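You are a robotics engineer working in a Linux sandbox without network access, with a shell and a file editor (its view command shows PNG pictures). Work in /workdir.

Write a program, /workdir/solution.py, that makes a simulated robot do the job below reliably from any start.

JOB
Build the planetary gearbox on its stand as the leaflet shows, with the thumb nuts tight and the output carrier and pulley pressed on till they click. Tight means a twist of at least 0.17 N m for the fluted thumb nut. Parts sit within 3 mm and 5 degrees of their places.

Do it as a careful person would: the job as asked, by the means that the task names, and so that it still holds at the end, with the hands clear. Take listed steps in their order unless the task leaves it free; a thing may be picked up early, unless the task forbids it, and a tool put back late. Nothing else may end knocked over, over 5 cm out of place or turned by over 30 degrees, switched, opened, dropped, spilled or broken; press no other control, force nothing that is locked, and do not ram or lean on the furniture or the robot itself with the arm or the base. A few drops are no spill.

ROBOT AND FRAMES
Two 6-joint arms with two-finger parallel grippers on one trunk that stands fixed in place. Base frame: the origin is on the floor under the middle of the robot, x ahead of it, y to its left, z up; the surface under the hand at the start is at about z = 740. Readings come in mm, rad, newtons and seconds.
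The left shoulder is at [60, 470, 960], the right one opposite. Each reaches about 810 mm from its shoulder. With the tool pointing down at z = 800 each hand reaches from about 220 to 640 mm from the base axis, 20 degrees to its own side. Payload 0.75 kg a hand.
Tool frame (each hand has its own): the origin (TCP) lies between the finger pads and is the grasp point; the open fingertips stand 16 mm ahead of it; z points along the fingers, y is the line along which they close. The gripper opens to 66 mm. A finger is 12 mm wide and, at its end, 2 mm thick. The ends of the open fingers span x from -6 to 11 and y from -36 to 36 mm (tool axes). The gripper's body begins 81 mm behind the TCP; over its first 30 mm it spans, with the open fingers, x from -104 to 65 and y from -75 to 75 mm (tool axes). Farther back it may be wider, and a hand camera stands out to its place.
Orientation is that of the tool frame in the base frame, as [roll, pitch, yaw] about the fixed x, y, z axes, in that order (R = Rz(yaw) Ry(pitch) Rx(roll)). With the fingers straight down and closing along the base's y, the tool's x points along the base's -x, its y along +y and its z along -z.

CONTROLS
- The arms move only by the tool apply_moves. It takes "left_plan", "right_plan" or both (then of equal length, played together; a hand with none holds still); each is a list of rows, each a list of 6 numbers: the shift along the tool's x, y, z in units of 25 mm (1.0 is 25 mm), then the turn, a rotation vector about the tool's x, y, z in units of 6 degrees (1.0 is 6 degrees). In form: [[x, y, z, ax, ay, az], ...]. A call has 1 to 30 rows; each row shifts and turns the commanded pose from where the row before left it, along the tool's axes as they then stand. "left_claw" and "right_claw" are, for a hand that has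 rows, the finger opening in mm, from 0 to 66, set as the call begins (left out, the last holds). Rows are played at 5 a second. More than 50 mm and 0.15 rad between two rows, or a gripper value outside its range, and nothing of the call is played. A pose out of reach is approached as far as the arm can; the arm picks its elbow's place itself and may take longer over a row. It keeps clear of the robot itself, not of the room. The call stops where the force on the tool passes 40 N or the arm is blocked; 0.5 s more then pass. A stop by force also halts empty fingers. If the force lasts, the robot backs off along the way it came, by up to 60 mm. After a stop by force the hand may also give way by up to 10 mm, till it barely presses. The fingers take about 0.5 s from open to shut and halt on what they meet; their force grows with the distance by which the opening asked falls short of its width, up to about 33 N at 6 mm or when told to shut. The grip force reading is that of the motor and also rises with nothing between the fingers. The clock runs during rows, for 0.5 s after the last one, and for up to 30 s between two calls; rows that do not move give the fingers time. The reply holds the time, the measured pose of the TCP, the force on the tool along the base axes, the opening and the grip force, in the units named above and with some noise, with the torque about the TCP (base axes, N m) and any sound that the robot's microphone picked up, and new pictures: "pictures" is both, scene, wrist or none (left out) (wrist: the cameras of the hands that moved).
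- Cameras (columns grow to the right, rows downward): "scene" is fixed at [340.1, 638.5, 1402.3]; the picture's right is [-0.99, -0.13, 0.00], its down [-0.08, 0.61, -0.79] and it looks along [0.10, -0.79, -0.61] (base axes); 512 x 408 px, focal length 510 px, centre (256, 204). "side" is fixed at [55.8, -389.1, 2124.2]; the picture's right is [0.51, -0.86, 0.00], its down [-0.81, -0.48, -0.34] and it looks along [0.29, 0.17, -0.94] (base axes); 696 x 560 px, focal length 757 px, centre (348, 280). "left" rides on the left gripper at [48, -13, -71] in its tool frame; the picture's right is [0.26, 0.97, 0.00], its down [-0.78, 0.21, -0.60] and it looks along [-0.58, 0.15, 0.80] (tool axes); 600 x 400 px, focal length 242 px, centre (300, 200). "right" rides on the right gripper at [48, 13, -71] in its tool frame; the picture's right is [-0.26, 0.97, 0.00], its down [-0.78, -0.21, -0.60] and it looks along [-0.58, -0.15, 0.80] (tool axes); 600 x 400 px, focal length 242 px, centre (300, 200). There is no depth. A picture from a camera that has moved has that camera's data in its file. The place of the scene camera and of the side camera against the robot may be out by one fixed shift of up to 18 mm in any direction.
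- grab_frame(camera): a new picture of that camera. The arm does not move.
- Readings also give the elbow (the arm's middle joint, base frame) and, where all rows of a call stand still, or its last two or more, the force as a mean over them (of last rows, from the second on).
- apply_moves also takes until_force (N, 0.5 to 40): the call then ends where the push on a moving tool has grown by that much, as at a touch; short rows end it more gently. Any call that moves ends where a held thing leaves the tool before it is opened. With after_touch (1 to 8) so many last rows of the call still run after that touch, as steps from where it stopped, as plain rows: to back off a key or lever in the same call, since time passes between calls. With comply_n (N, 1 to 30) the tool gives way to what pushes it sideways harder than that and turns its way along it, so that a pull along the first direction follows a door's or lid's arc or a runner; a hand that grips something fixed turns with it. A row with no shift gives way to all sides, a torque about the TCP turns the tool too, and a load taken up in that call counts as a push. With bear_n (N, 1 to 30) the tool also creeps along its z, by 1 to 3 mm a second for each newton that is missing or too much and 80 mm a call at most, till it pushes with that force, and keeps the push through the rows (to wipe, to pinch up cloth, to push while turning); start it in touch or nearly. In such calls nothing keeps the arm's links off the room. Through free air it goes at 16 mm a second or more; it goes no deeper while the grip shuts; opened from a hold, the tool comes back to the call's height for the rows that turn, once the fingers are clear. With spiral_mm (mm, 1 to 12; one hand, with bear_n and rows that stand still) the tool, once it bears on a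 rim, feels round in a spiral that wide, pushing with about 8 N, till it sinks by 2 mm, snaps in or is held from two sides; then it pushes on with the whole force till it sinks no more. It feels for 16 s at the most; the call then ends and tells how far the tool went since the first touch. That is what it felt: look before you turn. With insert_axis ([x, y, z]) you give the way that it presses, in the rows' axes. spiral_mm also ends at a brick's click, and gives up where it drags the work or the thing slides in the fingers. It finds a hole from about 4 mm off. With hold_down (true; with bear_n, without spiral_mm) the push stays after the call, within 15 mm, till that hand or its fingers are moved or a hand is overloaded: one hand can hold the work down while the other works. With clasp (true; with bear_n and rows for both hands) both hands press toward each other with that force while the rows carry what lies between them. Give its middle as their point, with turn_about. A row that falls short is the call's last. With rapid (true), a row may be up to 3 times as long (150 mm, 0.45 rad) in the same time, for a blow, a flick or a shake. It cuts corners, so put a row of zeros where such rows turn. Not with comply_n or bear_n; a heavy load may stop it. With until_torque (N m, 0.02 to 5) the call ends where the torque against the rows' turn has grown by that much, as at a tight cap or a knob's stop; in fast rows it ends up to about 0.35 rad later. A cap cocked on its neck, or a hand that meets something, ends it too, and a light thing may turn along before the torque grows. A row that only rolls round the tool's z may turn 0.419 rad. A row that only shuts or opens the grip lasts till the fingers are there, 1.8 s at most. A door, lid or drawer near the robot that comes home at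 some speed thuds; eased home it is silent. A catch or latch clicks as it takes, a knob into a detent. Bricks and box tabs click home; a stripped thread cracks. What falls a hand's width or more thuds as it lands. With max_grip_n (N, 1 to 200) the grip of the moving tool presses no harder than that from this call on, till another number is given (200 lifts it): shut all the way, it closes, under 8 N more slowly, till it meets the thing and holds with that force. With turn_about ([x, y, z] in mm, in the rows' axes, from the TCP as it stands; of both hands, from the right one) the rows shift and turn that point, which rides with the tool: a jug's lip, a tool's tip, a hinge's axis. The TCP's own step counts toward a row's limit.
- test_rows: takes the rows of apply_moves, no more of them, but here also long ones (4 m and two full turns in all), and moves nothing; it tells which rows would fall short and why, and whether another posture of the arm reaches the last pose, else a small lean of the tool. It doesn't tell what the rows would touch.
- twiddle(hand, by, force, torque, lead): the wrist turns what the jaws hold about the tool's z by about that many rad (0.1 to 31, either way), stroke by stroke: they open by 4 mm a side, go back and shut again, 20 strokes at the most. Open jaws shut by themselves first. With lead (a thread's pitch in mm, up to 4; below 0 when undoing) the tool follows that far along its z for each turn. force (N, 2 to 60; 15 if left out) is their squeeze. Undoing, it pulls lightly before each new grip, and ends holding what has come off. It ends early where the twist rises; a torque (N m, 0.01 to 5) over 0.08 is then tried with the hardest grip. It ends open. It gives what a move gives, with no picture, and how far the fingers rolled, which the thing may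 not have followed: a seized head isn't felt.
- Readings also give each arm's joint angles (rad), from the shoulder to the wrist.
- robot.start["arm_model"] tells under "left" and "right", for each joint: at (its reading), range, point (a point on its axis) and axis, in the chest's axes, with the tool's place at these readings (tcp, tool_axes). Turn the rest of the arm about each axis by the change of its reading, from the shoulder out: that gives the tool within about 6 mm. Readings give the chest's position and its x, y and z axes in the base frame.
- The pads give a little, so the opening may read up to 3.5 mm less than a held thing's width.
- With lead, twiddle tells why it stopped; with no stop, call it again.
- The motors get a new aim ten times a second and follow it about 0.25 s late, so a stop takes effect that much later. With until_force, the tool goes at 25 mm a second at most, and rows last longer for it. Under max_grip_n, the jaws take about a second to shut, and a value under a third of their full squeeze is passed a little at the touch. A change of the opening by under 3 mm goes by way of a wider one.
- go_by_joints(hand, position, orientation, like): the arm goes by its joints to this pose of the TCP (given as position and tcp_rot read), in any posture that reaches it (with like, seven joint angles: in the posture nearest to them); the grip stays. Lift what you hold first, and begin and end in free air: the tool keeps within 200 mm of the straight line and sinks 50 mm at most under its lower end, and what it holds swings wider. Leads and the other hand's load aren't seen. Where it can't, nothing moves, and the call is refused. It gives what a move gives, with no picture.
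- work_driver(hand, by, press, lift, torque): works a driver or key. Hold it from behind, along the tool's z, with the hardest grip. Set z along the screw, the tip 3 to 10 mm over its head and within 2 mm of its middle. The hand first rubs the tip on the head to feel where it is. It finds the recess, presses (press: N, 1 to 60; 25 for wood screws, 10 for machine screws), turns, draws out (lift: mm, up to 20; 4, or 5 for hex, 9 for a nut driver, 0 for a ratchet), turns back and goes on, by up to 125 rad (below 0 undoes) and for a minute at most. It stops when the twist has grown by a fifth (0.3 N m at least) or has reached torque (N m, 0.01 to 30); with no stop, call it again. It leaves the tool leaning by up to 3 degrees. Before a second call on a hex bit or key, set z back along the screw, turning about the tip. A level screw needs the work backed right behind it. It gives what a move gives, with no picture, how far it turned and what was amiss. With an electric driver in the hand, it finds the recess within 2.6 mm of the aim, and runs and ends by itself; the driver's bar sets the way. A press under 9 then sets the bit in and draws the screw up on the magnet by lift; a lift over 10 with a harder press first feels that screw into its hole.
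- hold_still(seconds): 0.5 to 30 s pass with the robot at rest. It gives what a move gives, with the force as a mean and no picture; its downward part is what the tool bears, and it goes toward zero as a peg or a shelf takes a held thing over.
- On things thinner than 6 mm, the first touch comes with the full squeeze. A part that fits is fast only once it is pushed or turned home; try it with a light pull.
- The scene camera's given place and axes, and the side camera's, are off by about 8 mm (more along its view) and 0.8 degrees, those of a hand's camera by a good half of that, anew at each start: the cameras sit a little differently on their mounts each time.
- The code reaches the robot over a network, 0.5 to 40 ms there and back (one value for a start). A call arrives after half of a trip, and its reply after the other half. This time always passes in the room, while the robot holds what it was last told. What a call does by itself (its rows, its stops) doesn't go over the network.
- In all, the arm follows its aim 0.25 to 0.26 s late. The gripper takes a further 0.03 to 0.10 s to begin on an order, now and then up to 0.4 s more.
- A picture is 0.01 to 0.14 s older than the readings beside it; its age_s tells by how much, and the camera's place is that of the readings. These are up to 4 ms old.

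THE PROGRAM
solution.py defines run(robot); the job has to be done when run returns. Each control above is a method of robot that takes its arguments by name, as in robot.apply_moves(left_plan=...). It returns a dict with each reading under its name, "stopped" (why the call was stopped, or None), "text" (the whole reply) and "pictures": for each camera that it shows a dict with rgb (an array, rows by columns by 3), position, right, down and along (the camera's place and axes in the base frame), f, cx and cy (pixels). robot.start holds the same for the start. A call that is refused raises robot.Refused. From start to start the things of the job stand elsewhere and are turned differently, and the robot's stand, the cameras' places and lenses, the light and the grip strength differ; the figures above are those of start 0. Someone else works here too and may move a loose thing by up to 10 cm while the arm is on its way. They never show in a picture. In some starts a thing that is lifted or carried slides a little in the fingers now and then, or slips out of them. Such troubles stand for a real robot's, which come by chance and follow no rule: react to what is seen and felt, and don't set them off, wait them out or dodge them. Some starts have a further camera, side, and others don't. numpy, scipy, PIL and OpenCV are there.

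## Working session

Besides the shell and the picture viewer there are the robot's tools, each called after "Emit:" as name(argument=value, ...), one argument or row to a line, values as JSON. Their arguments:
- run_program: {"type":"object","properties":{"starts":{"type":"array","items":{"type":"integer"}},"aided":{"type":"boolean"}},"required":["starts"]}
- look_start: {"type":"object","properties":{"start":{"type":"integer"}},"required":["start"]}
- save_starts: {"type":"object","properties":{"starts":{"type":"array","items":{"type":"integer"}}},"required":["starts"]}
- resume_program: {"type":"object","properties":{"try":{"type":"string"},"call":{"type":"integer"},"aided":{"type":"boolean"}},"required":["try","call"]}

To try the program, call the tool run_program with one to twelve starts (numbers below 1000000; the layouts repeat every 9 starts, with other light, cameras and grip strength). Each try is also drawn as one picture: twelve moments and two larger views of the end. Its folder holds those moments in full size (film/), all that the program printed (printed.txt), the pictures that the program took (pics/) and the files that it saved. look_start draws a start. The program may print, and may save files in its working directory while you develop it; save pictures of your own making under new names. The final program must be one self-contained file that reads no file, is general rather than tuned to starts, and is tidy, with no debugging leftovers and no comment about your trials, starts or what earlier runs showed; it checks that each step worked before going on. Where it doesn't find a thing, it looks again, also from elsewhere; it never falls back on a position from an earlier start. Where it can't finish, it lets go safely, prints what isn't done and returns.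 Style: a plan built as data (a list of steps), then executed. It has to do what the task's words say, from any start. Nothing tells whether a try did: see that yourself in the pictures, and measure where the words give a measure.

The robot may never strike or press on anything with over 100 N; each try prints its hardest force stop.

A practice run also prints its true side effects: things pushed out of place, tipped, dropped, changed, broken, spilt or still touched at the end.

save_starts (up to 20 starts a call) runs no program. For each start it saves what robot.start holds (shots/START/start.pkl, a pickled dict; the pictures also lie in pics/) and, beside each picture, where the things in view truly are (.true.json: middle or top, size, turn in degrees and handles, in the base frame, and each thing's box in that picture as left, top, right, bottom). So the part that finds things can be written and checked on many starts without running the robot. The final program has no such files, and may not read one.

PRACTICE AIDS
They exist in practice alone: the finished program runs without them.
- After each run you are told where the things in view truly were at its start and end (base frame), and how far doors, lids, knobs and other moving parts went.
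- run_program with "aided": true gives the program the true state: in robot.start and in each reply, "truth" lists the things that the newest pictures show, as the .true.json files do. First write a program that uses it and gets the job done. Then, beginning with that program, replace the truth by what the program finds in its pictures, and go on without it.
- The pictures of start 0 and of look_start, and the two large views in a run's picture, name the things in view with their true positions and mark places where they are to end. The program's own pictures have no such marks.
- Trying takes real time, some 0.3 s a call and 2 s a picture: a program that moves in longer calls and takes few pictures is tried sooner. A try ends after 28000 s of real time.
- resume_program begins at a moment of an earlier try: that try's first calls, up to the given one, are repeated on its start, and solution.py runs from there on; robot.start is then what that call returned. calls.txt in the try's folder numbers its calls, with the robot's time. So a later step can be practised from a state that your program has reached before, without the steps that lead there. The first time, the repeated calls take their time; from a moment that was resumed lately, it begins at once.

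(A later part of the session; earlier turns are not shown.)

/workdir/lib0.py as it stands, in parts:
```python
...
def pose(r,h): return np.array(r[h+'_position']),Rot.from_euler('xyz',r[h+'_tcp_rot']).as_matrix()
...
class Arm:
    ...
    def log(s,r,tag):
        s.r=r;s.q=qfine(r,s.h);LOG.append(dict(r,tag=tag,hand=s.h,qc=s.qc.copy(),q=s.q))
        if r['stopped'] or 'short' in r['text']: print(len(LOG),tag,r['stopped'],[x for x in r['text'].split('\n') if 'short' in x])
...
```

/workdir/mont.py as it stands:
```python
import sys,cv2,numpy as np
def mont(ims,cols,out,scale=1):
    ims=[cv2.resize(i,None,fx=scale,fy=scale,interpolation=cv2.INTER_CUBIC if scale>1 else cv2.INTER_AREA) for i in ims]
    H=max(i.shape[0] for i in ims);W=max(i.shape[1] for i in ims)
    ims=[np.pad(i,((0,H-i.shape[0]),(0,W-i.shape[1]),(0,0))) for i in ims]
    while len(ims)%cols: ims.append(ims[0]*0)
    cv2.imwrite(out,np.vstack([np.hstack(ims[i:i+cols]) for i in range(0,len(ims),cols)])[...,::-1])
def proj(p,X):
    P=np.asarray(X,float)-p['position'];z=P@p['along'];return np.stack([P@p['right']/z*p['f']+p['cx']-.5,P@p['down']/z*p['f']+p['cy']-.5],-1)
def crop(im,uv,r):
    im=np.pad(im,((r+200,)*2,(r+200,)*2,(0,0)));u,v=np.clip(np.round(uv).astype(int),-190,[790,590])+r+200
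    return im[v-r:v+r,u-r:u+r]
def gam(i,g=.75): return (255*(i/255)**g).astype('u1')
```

View /workdir/v/a.png

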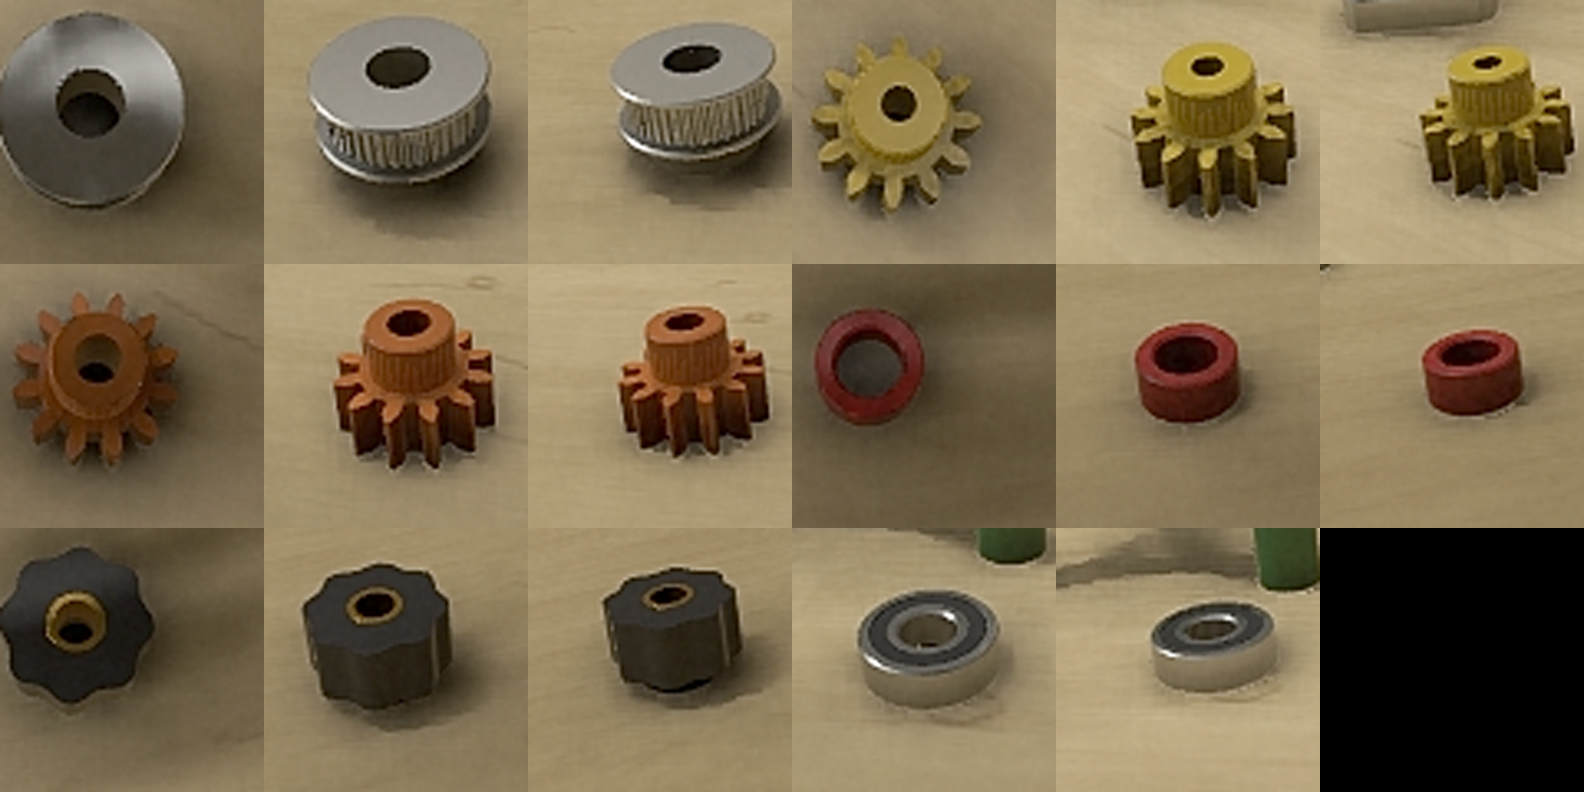

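View /workdir/v/b.png

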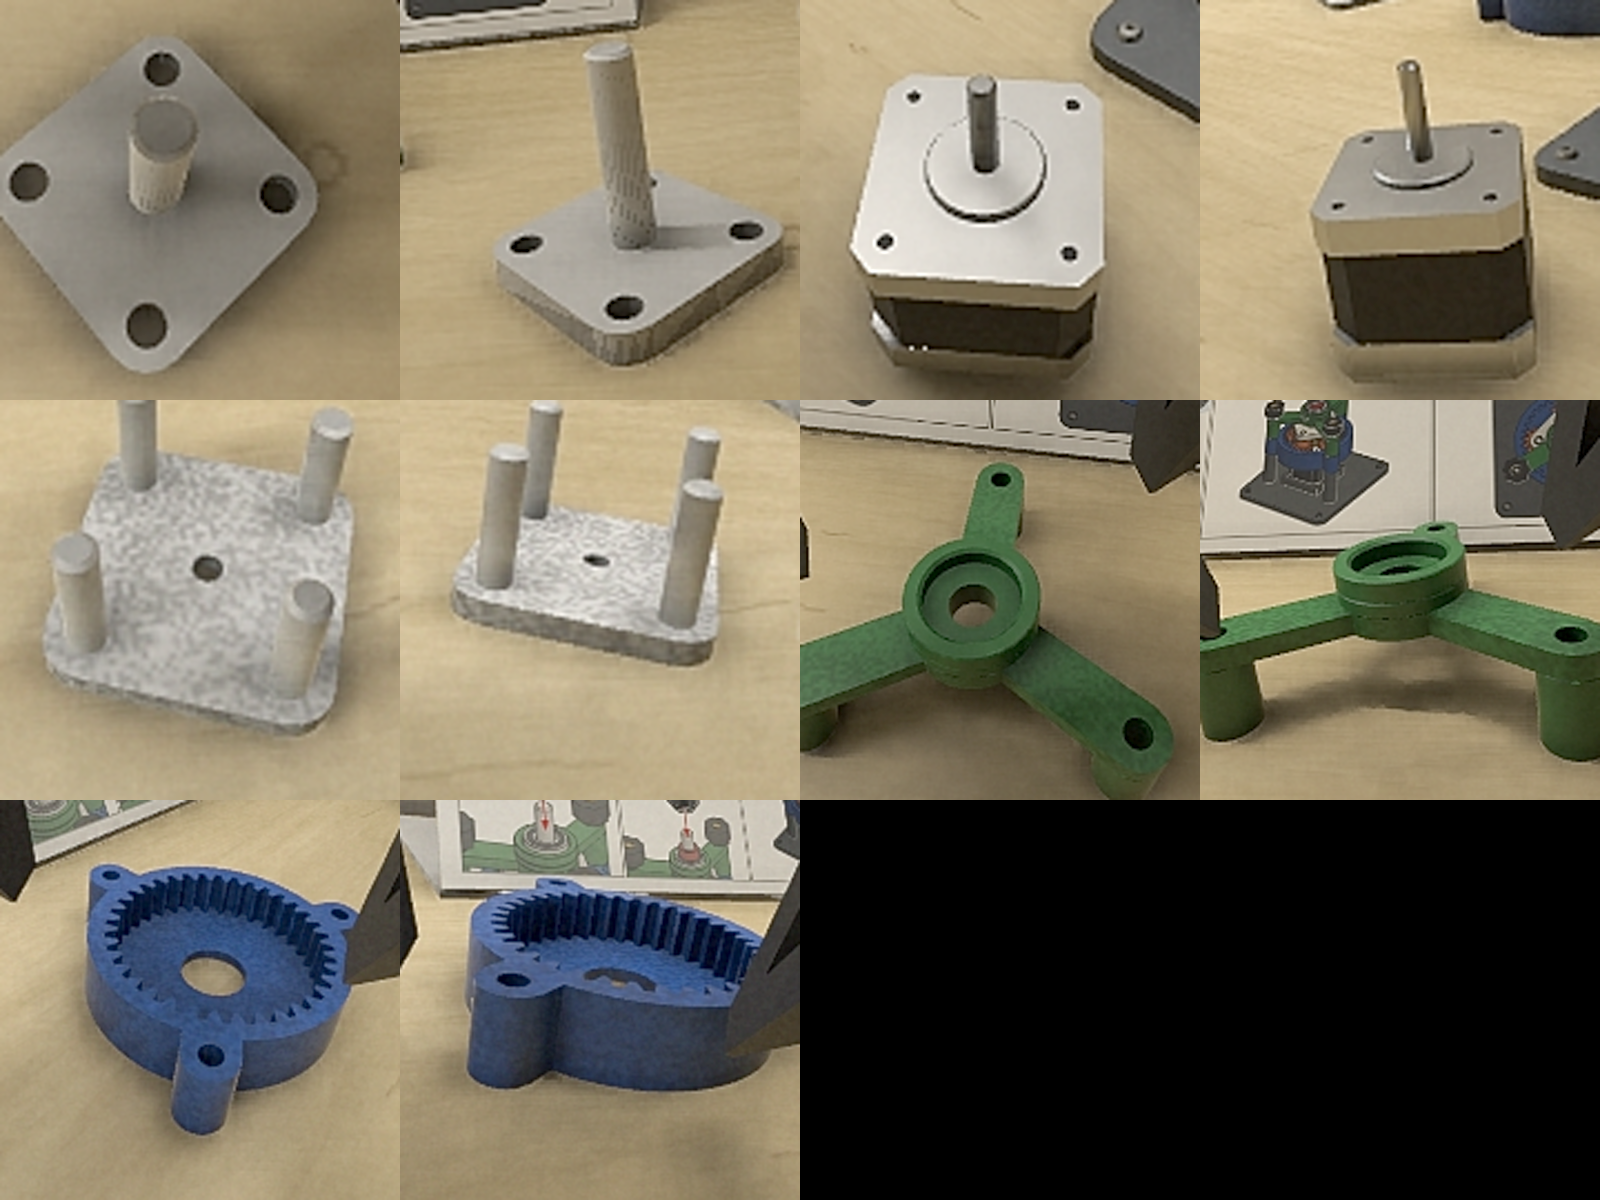

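```bash
mkdir -p /workdir/src; cd /workdir; cat > src/10_geometry.py <<'E'
import cv2
import numpy as np
from scipy.spatial.transform import Rotation

UP = np.array([0.0, 0.0, 1.0])


# ---------------------------------------------------------------- frames

def rot_y(a):
    c, s = np.cos(a), np.sin(a)
    return np.array([[c, 0, s], [0, 1, 0], [-s, 0, c]])


def rot_z(a):
    c, s = np.cos(a), np.sin(a)
    return np.array([[c, -s, 0], [s, c, 0], [0, 0, 1]])


def frame(place=(0, 0, 0), axes=None):
    """A rigid pose as a 4 x 4 matrix."""
    T = np.eye(4)
    T[:3, 3] = place
    if axes is not None:
        T[:3, :3] = axes
    return T


def upright(x, y, z, yaw=0.0):
    return frame((x, y, z), rot_z(yaw))


def inv(T):
    return frame(-T[:3, :3].T @ T[:3, 3], T[:3, :3].T)


def carry(T, points):
    return np.asarray(points, float) @ T[:3, :3].T + T[:3, 3]


def from_twist(v):
    """The pose of a shift (mm) and a rotation vector (rad)."""
    return frame(v[:3], cv2.Rodrigues(np.array(v[3:], float))[0])


def to_twist(T):
    return np.r_[T[:3, 3], Rotation.from_matrix(T[:3, :3]).as_rotvec()]


def shifted(T, by):
    return frame(T[:3, 3] + by, T[:3, :3])


def yaw_of(T):
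    return np.arctan2(T[1, 0] - T[0, 1], T[0, 0] + T[1, 1])


def tilt_of(T):
    return np.arccos(np.clip(T[2, 2], -1, 1))


def levelled(T):
    return upright(*T[:3, 3], yaw_of(T))


def wrap(angle, period=2 * np.pi):
    return (angle + period / 2) % period - period / 2


def norm(v):
    return np.linalg.norm(v, axis=-1)


rad, deg = np.radians, np.degrees
E
cat > src/20_shapes.py <<'E'


# ---------------------------------------------------------------- shapes
# An outline is a function of x, y that is negative inside; a part is a stack of extruded outlines.

def disc(r, x0=0.0, y0=0.0):
    return lambda x, y: np.hypot(x - x0, y - y0) - r


def plate(half_x, half_y, corner=0.0, x0=0.0):
    def outline(x, y):
        a, b = abs(x - x0) - half_x + corner, abs(y) - half_y + corner
        return np.hypot(np.maximum(a, 0), np.maximum(b, 0)) + np.minimum(np.maximum(a, b), 0) - corner
    return outline


def turned(outline, angle):
    c, s = np.cos(angle), np.sin(angle)
    return lambda x, y: outline(c * x + s * y, c * y - s * x)


def join(*outlines):
    return lambda x, y: np.min([o(x, y) for o in outlines], 0)


def both(*outlines):
    return lambda x, y: np.max([o(x, y) for o in outlines], 0)


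def cut(outline, *holes):
    return lambda x, y: np.maximum(outline(x, y), -join(*holes)(x, y))


def around(count, outline):
    """So many copies of an outline that lies about the x axis."""
    def copies(x, y):
        a, r = wrap(np.arctan2(y, x), 2 * np.pi / count), np.hypot(x, y)
        return outline(r * np.cos(a), r * np.sin(a))
    return copies


def toothed(count, radii, half_widths):
    """A gear with a tooth on the x axis, from the tooth's half width at some radii."""
    def tooth(x, y):
        return np.maximum(abs(y) - np.interp(x, radii, half_widths), x - radii[-1])
    return join(disc(radii[0]), around(count, tooth))


class Shape:
    """A solid with the edges that a camera can see on it."""
    CELL = 0.2

    def __init__(self, layers, marks=(), size=30.0, turns=0, spacing=1.0):
        self.layers, self.turns, self.spacing, self.size = layers, turns, spacing, size
        self.period = 2 * np.pi / turns if turns else 0.0
        self.top = max(z1 for _, z1, _ in layers)
        axis = np.arange(-size, size + self.CELL, self.CELL)
        x, y = np.meshgrid(axis, axis, indexing="ij")
        heights = np.arange(-1, self.top + 1, self.CELL / 2) + self.CELL / 4
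        self.plan, self.storeys = np.zeros(x.shape, np.uint16), np.zeros(len(heights), np.uint16)
        self.walls, rims = [], []
        for k, (z0, z1, outline) in enumerate(layers):
            inside = outline(x, y) < 0
            self.plan[inside] |= 1 << k
            self.storeys[(heights > z0) & (heights < z1)] |= 1 << k
            for points, normals in self.loops(outline, inside):
                self.walls.append((z0, z1, points, normals))
                rims += [self.rim(points, normals, z, True) for z in (z0, z1)]
        for z, outline in marks:
            rims += [self.rim(p, n, z, False) for p, n in self.loops(outline, outline(x, y) < 0)]
        self.rims = np.vstack(rims)
        self.radius = max(norm(points).max() for _, _, points, _ in self.walls)

    def loops(self, outline, inside):
        """The outline's closed curves as points with outward normals."""
        for contour in cv2.findContours(inside.astype(np.uint8), cv2.RETR_LIST, cv2.CHAIN_APPROX_NONE)[0]:
            step = max(1, min(int(self.spacing / self.CELL), len(contour) // 20))
            p = contour[::step, 0, ::-1] * self.CELL - self.size
            for _ in range(3):
                g = np.stack([outline(*(p + d).T) - outline(*(p - d).T) for d in 0.02 * np.eye(2)], 1) / 0.04
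                p = p - g * (outline(*p.T) / np.maximum(norm(g) ** 2, 0.3))[:, None]
            yield p, g / np.maximum(norm(g), 1e-6)[:, None]

    def rim(self, points, normals, z, creases_only):
        """Rows of point, tangent and the direction into free air, along a level edge."""
        P, N = np.c_[points, np.full(len(points), z)], np.c_[normals, np.zeros(len(points))]
        sides = np.stack([a * N + b * UP for a in (-1, 1) for b in (-1, 1)])
        free = ~self.solid(P + 0.3 * sides)
        out = (sides * free[..., None]).sum(0)
        keep = (free.sum(0) % 2 == 1) if creases_only else norm(out) > 0
        return np.c_[P, np.cross(UP, N), out / np.maximum(norm(out), 1e-6)[:, None]][keep]

    def solid(self, p):
        i = np.clip(((p[..., :2] + self.size) / self.CELL + 0.5).astype(np.int32), 0, len(self.plan) - 1)
        k = np.clip(((p[..., 2] + 1) * (2 / self.CELL)).astype(np.int32), 0, len(self.storeys) - 1)
        return (self.plan[i[..., 0], i[..., 1]] & self.storeys[k]) > 0

    def edges(self, eye):
        """The level edges, and the upright ones that bound the walls as seen from the eye."""
        rows = [self.rims]
        for z0, z1, p, n in self.walls:
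            facing = ((eye[:2] - p) * n).sum(1)
            heights = np.arange(z0 + 0.6, z1 - 0.3, self.spacing)
            for i in np.flatnonzero(facing * np.roll(facing, 1) < 0):
                j = i - 1
                w = facing[j] / (facing[j] - facing[i])
                at, out = p[j] + w * (p[i] - p[j]), n[j] + w * (n[i] - n[j])
                if n[i] @ n[j] < 0.85:
                    ends = np.array([n[i], n[j]])
                    if abs(np.linalg.det(ends)) > 0.3:
                        at = np.linalg.solve(ends, [n[i] @ p[i], n[j] @ p[j]])
                edge = np.tile(np.r_[at, 0, UP, out / max(norm(out), 1e-6), 0], (len(heights), 1))
                edge[:, 2] = heights
                rows.append(edge)
        return np.vstack(rows)

    def hides(self, points, eye):
        """Which of the points (in this shape's frame) the solid hides from the eye."""
        ray = eye - points
        length = norm(ray)
        ray = ray / length[:, None] + 1e-9
        r = self.radius + 0.5
        a, b = (np.array([-r, -r, 0]) - points) / ray, (np.array([r, r, self.top]) - points) / ray
        enter, leave = np.maximum(np.minimum(a, b).max(1), 0), np.minimum(np.maximum(a, b).min(1), length)
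        hidden, near = np.zeros(len(points), bool), np.flatnonzero(leave > enter)
        if len(near):
            steps = np.linspace(0, 1, int(min((leave - enter)[near].max() / 0.8, 90)) + 3, dtype=np.float32) ** 1.3
            t = (enter[near, None] + (leave - enter)[near, None] * steps).astype(np.float32)
            along = points[near, None].astype(np.float32) + ray[near, None].astype(np.float32) * t[..., None]
            hidden[near] = self.solid(along).any(1)
        return hidden
E
cat > src/25_parts.py <<'E'


STUD_CIRCLE, PIN_CIRCLE = 51.0, 24.0


def make_shapes():
    lugs = lambda r: around(3, disc(r, STUD_CIRCLE))
    arms = lambda r: around(3, plate((STUD_CIRCLE + r) / 2, r, r - 0.01, (STUD_CIRCLE + r) / 2))
    pins = lambda r: around(4, disc(r, PIN_CIRCLE))
    square = turned(plate(24.4, 24.4, 7.4), np.pi / 4)
    chamfered = lambda half, across: both(plate(half, half), turned(plate(across, across), np.pi / 4))
    teeth = toothed(12, (9.3, 11.3, 12.0, 13.0, 13.6), (1.35, 1.45, 1.3, 0.85, 0.5))
    inner_teeth = toothed(36, (34.4, 36.0, 38.5), (2.3, 1.75, 0.8))
    flutes = lambda x, y: np.hypot(x, y) - 10.9 - 1.1 * (1 - 2 * abs(np.sin(4 * np.arctan2(y, x))) ** 1.3)
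    corners = lambda r: lambda x, y: np.hypot(abs(x) - 57, abs(y) - 53) - r
    gear = lambda bore: Shape([(0, 10, cut(teeth, disc(bore))), (10, 19, cut(disc(7.3), disc(bore)))],
                              size=15, turns=12, spacing=0.6)
    return {
        "stand": Shape([(0, 4, plate(66, 62, 9)), (4, 12, cut(plate(25, 25), plate(21.6, 21.6))),
                        (4, 42, lugs(6.5)), (42, 108, lugs(3.0)), (4, 5.5, corners(3))], size=70, turns=1, spacing=1.6),
        "motor": Shape([(0, 8, chamfered(21.15, 27)), (8, 30, chamfered(20.8, 25)),
                        (30, 38, cut(chamfered(21.15, 27), turned(around(4, disc(1.5, 21.92)), np.pi / 4))),
                        (38, 40, disc(11)), (40, 62, disc(2.5))], size=24, turns=4),
        "ring": Shape([(0, 3, cut(join(disc(44), arms(7)), disc(11.5), lugs(3.3))),
                       (3, 21, cut(join(disc(44), arms(7)), inner_teeth, lugs(3.3)))], size=60, turns=3, spacing=1.2),
        "carrier": Shape([(0, 5, cut(square, disc(2.8))), (5, 31, pins(3))], size=33, turns=4),
        "sun": gear(2.7),
        "planet": gear(3.3),
        "output": Shape([(0, 6, cut(square, pins(3.3))), (6, 50.5, disc(5))], size=33, turns=4),
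        "bridge": Shape([(0, 22, cut(lugs(7), lugs(3.3))), (22, 28, cut(join(arms(7), disc(16.5)), lugs(3.3), disc(6))),
                         (28, 31, cut(disc(16.5), disc(6))), (31, 36, cut(disc(16.5), disc(13.3)))],
                        size=60, turns=3, spacing=1.2),
        "nut": Shape([(0, 3, cut(disc(7), disc(3))), (3, 15, cut(flutes, disc(3)))], [(15, disc(4.5))],
                     size=14, turns=8, spacing=0.6),
        "bearing": Shape([(0, 8, cut(disc(13), disc(5.2)))], [(8, disc(11.3)), (8, disc(7.3))], size=14, spacing=0.7),
        "collar": Shape([(0, 8, cut(disc(8.5), disc(5.3)))], size=10, spacing=0.6),
        "pulley": Shape([(0, 4, cut(disc(9), disc(5.1))), (4, 5, cut(disc(14), disc(5.1))),
                         (5, 15, cut(disc(11.5), disc(5.1))), (15, 16, cut(disc(14), disc(5.1)))], size=15, spacing=0.7),
    }
E
cat > src/30_vision.py <<'E'


# ---------------------------------------------------------------- fitting shapes to pictures

class View:
    """One picture. Its pose (camera to world) is our best belief and may be replaced."""

    def __init__(self, picture, pose=None):
        self.rgb, self.f = picture["rgb"], picture["f"]
        self.centre = np.array([picture["cx"], picture["cy"]]) - 0.5
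        axes = np.array([picture["right"], picture["down"], picture["along"]], float).T
        self.given = frame(picture["position"], Rotation.from_matrix(axes).as_matrix())
        self.pose = self.given if pose is None else pose
        level = np.median(self.rgb[::4, ::4].max(2)[self.rgb[::4, ::4].max(2) > 50]) if self.rgb.max() > 90 else 60
        self.tone = cv2.GaussianBlur(np.sqrt((self.rgb.astype(np.float32) + 6) / np.float32(level)), (0, 0), 0.6)
        self.blind = None
        self._strength = None

    def pixels(self, in_camera):
        return self.f * in_camera[..., :2] / np.maximum(in_camera[..., 2:], 1.0) + self.centre

    def project(self, points):
        return self.pixels(carry(inv(self.pose), points))

    def on_level(self, uv, z):
        """Where the rays through these pixels meet the height z."""
        uv = np.asarray(uv, float)
        ray = np.concatenate([(uv - self.centre) / self.f, np.ones(uv.shape[:-1] + (1,))], -1) @ self.pose[:3, :3].T
        return self.pose[:3, 3] + ray * ((z - self.pose[2, 3]) / np.minimum(ray[..., 2:], -1e-3))

    def inside(self, uv, margin=3):
        return ((uv > margin) & (uv < np.array(self.rgb.shape[1::-1]) - 1 - margin)).all(-1)

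    def sample(self, image, uv):
        return cv2.remap(image, uv.astype(np.float32), None, cv2.INTER_LINEAR, borderMode=cv2.BORDER_REPLICATE)

    def strength(self):
        """How much of an edge there is at each pixel, for each of eight directions of its normal."""
        if self._strength is None:
            gx, gy = (cv2.Sobel(self.tone, cv2.CV_32F, *d) / 8 for d in ((1, 0), (0, 1)))
            xx, yy, xy = (gx * gx).sum(2), (gy * gy).sum(2), (gx * gy).sum(2)
            size, angle = np.sqrt(xx + yy), np.arctan2(2 * xy, xx - yy) / 2
            size = size * size / (size * size + 0.03 ** 2)
            maps = [size * np.cos(angle - np.float32(k * np.pi / 8)) ** 8 for k in range(8)]
            self._strength = np.stack([cv2.GaussianBlur(m, (0, 0), 1.2) - cv2.blur(m, (15, 15)) for m in maps])
        return self._strength


def visible_edges(view, things, others=(), limit=900):
    """Points and tangents (world) of the edges in sight on things, a list of (shape, pose)."""
    eye = view.pose[:3, 3]
    rows = []
    for shape, T in things:
        e = shape.edges(carry(inv(T), eye))
        rows.append(np.c_[carry(T, e[:, :3]), e[:, 3:6] @ T[:3, :3].T, e[:, 6:] @ T[:3, :3].T])
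    rows = np.vstack(rows)
    rows = rows[::int(len(rows) / (2.5 * limit)) + 1]
    local = carry(inv(view.pose), rows[:, :3])
    uv = view.pixels(local)
    keep = view.inside(uv) & (local[:, 2] > 15)
    if view.blind is not None:
        u, v = np.round(uv[keep]).astype(int).T
        keep[keep] = local[keep, 2] < view.blind[v, u]
    rows = rows[keep]
    for shape, T in list(things) + list(others):
        back = inv(T)
        rows = rows[~shape.hides(carry(back, rows[:, :3] + 0.4 * rows[:, 6:]), carry(back, eye))]
    return rows[:, :3], rows[:, 3:6]


def image_normals(view, local, tangents):
    along = tangents[:, :2] - local[:, :2] * tangents[:, 2:] / local[:, 2:]
    length = norm(along)
    return np.c_[-along[:, 1], along[:, 0]] / np.maximum(length, 1e-6)[:, None], length


def best_shift(view, points, tangents, reach):
    """The shift in pixels that lays these edges best onto the picture's, and how well."""
    if len(points) < 12:
        return np.zeros(2), -1.0
    step = len(points) // 260 + 1
    back = inv(view.pose)
    local = carry(back, points[::step])
    normals, _ = image_normals(view, local, tangents[::step] @ back[:3, :3].T)
    kind = np.round(np.arctan2(normals[:, 1], normals[:, 0]) / (np.pi / 8)).astype(int) % 8
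    maps = view.strength()
    total = np.zeros((2 * reach + 1, 2 * reach + 1), np.float32)
    height, width = maps.shape[1:]
    for k, (u, v) in zip(kind, np.round(view.pixels(local)).astype(int)):
        u0, u1, v0, v1 = max(u - reach, 0), min(u + reach + 1, width), max(v - reach, 0), min(v + reach + 1, height)
        if u1 > u0 and v1 > v0:
            total[v0 - v + reach:v1 - v + reach, u0 - u + reach:u1 - u + reach] += maps[k, v0:v1, u0:u1]
    v, u = np.unravel_index(total.argmax(), total.shape)
    return np.array([u - reach, v - reach], float), float(total.max() / len(kind))


class EdgeSearch:
    """The picture's edges that lie across model edges, within some pixels of them."""

    def __init__(self, view, local, tangents, reach):
        self.view, self.origin = view, view.pixels(local)
        self.normals, length = image_normals(view, local, tangents)
        self.weight = np.minimum(length, 1.0)
        offsets = np.arange(-reach - 1, reach + 1.01, 0.5)
        line = self.origin[:, None] + self.normals[:, None] * offsets[:, None]
        side = self.normals[:, None, ::-1] * [1, -1]
        profile = sum(view.sample(view.tone, line + s * side) for s in (-1, 0, 1)) / 3
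        slope = norm(profile[:, 2:] - profile[:, :-2])
        before, here, after = slope[:, :-2], slope[:, 1:-1], slope[:, 2:]
        self.offsets = offsets[2:-2] + 0.25 * np.clip((before - after) / np.minimum(before - 2 * here + after, -1e-6), -1, 1)
        self.strength = ((here > before) & (here >= after)) * here ** 2 / (here ** 2 + 0.035 ** 2)

    def pull(self, local, blur):
        """For each point: the pixels to its edge, the trust in it, and pixels per mm of its motion."""
        now = ((self.view.pixels(local) - self.origin) * self.normals).sum(1)
        gap = self.offsets - now[:, None]
        w = self.strength * np.exp(-0.5 * (gap / blur) ** 2)
        total = w.sum(1)
        slope = np.c_[self.normals, -(self.normals * local[:, :2]).sum(1) / local[:, 2]] * self.view.f / local[:, 2:]
        return (w * gap).sum(1) / (total + 1e-9), self.weight * total / (total + 0.25), slope


def fit_edges(view, points, tangents, pivot, slack, start=np.eye(4), blurs=(3.0, 2.0, 1.3, 0.9, 0.7)):
    """The rigid motion (world) that lays edges onto the picture's, the share of them that found one,
    and the motion's information matrix. slack: the prior spread of its six numbers, in the pivot's frame."""
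    if len(points) < 12:
        return np.eye(4), 0.0, np.zeros((6, 6))
    back = inv(pivot)
    points, tangents = carry(back, points), tangents @ back[:3, :3].T
    motion, to_camera = back @ start @ pivot, inv(view.pose) @ pivot
    prior = np.diag(1 / np.maximum(np.asarray(slack, float), 1e-5) ** 2) if np.ndim(slack) == 1 else slack
    for round_, blur in enumerate(blurs):
        if round_ % 2 == 0:
            T = to_camera @ motion
            search = EdgeSearch(view, carry(T, points), tangents @ T[:3, :3].T, int(2.5 * blur + 1.5))
        for _ in range(3):
            moved = carry(motion, points)
            gap, trust, slope = search.pull(carry(to_camera, moved), blur)
            slope = slope @ to_camera[:3, :3]
            J = np.c_[slope, np.cross(moved - motion[:3, 3], slope)]
            w = trust * 0.5 / blur ** 2
            information = J.T @ (J * w[:, None])
            step = np.linalg.solve(information + prior, J.T @ (w * gap) - prior @ to_twist(motion))
            motion = frame(motion[:3, 3] + step[:3], from_twist(step)[:3, :3] @ motion[:3, :3])
    return pivot @ motion @ back, float((trust * (abs(gap) < 0.8)).sum() / search.weight.sum()), information
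E
cat > dev.py <<'E'
import glob,pickle,os,sys
_src=''.join(open(f).read() for f in sorted(glob.glob('/workdir/src/*.py')))
exec(compile(_src,'all','exec'))
np.set_printoptions(suppress=True,linewidth=200,precision=2)
from mont import mont,gam
def overlay(view,P,sc=3,box=None,col=(255,0,255),flip=True,pad=12,g=.7):
    uv=view.project(P)
    if box is None: box=np.r_[np.maximum(uv.min(0)-pad,0),uv.max(0)+pad].astype(int)
    im=cv2.resize(gam(view.rgb[box[1]:box[3],box[0]:box[2]],g),None,fx=sc,fy=sc,interpolation=2)
    for u,v in ((uv-box[:2]+.5)*sc-.5): cv2.circle(im,(int(round(u)),int(round(v))),0 if sc<4 else 1,col,-1)
    return np.ascontiguousarray(im[::-1,::-1]) if flip else im
def fitsize(im,s):
    k=s/max(im.shape[:2]);return cv2.resize(im,None,fx=k,fy=k,interpolation=cv2.INTER_AREA if k<1 else 2)
E
cat > /tmp/f.py <<'E'
import sys,time;sys.path.insert(0,'/workdir')
from dev import *
t=time.time();S=make_shapes();print(time.time()-t)
L=pickle.load(open('runs/009_start0/log.pkl','rb'))
ims=[]
for l in L:
    if l['tag'].startswith('stand'):
        v=View(l['pictures']['right']);W=upright(535,-94,740);t=time.time()
        P,T=visible_edges(v,[(S['stand'],W)]);s,sc=best_shift(v,P,T,30)
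        v.pose=v.pose@from_twist([0,0,0,s[1]/v.f,-s[0]/v.f,0])
        for it in range(3):
            P,T=visible_edges(v,[(S['stand'],W)])
            M,q,_=fit_edges(v,P,T,W,[20]*3+[.1]*3,blurs=(5,4,3,2,1.5,1));v.pose=inv(M)@v.pose
        e=to_twist(inv(v.given)@v.pose);print(len(P),s,round(sc,2),round(q,2),e[:3],deg(e[3:]),time.time()-t)
        ims.append(overlay(v,P,3))
mont(ims[1:7],3,'v/a.png')
E
python3 /tmp/f.py
```

```text
0.6226544380187988
1525 [7. 1.] 0.07 0.65 [-6.96 -8.89 -8.23] [-2.    0.53 -3.13] 0.3295257091522217
1432 [-2. 11.] 0.05 0.56 [-9.57 -4.69 -9.83] [-1.33  2.75 -1.96] 0.3508927822113037
1507 [3. 9.] 0.06 0.61 [-7.15 -3.71 -8.6 ] [-0.95  1.25 -3.3 ] 0.32535815238952637
1395 [10.  8.] 0.07 0.64 [-4.1  -2.15 -7.96] [ 1.29 -0.1  -3.59] 0.30869174003601074
1403 [-2.  6.] 0.07 0.63 [-6.31 -3.2  -8.61] [-0.54  2.63 -3.09] 0.3065617084503174
1511 [ 0. 11.] 0.07 0.62 [ -7.87  -6.98 -10.85] [-1.62  2.51 -1.35] 0.3025379180908203
1407 [ 7. 15.] 0.06 0.61 [-2.59 -3.03 -6.86] [ 2.21 -0.13 -3.35] 0.27770042419433594
```

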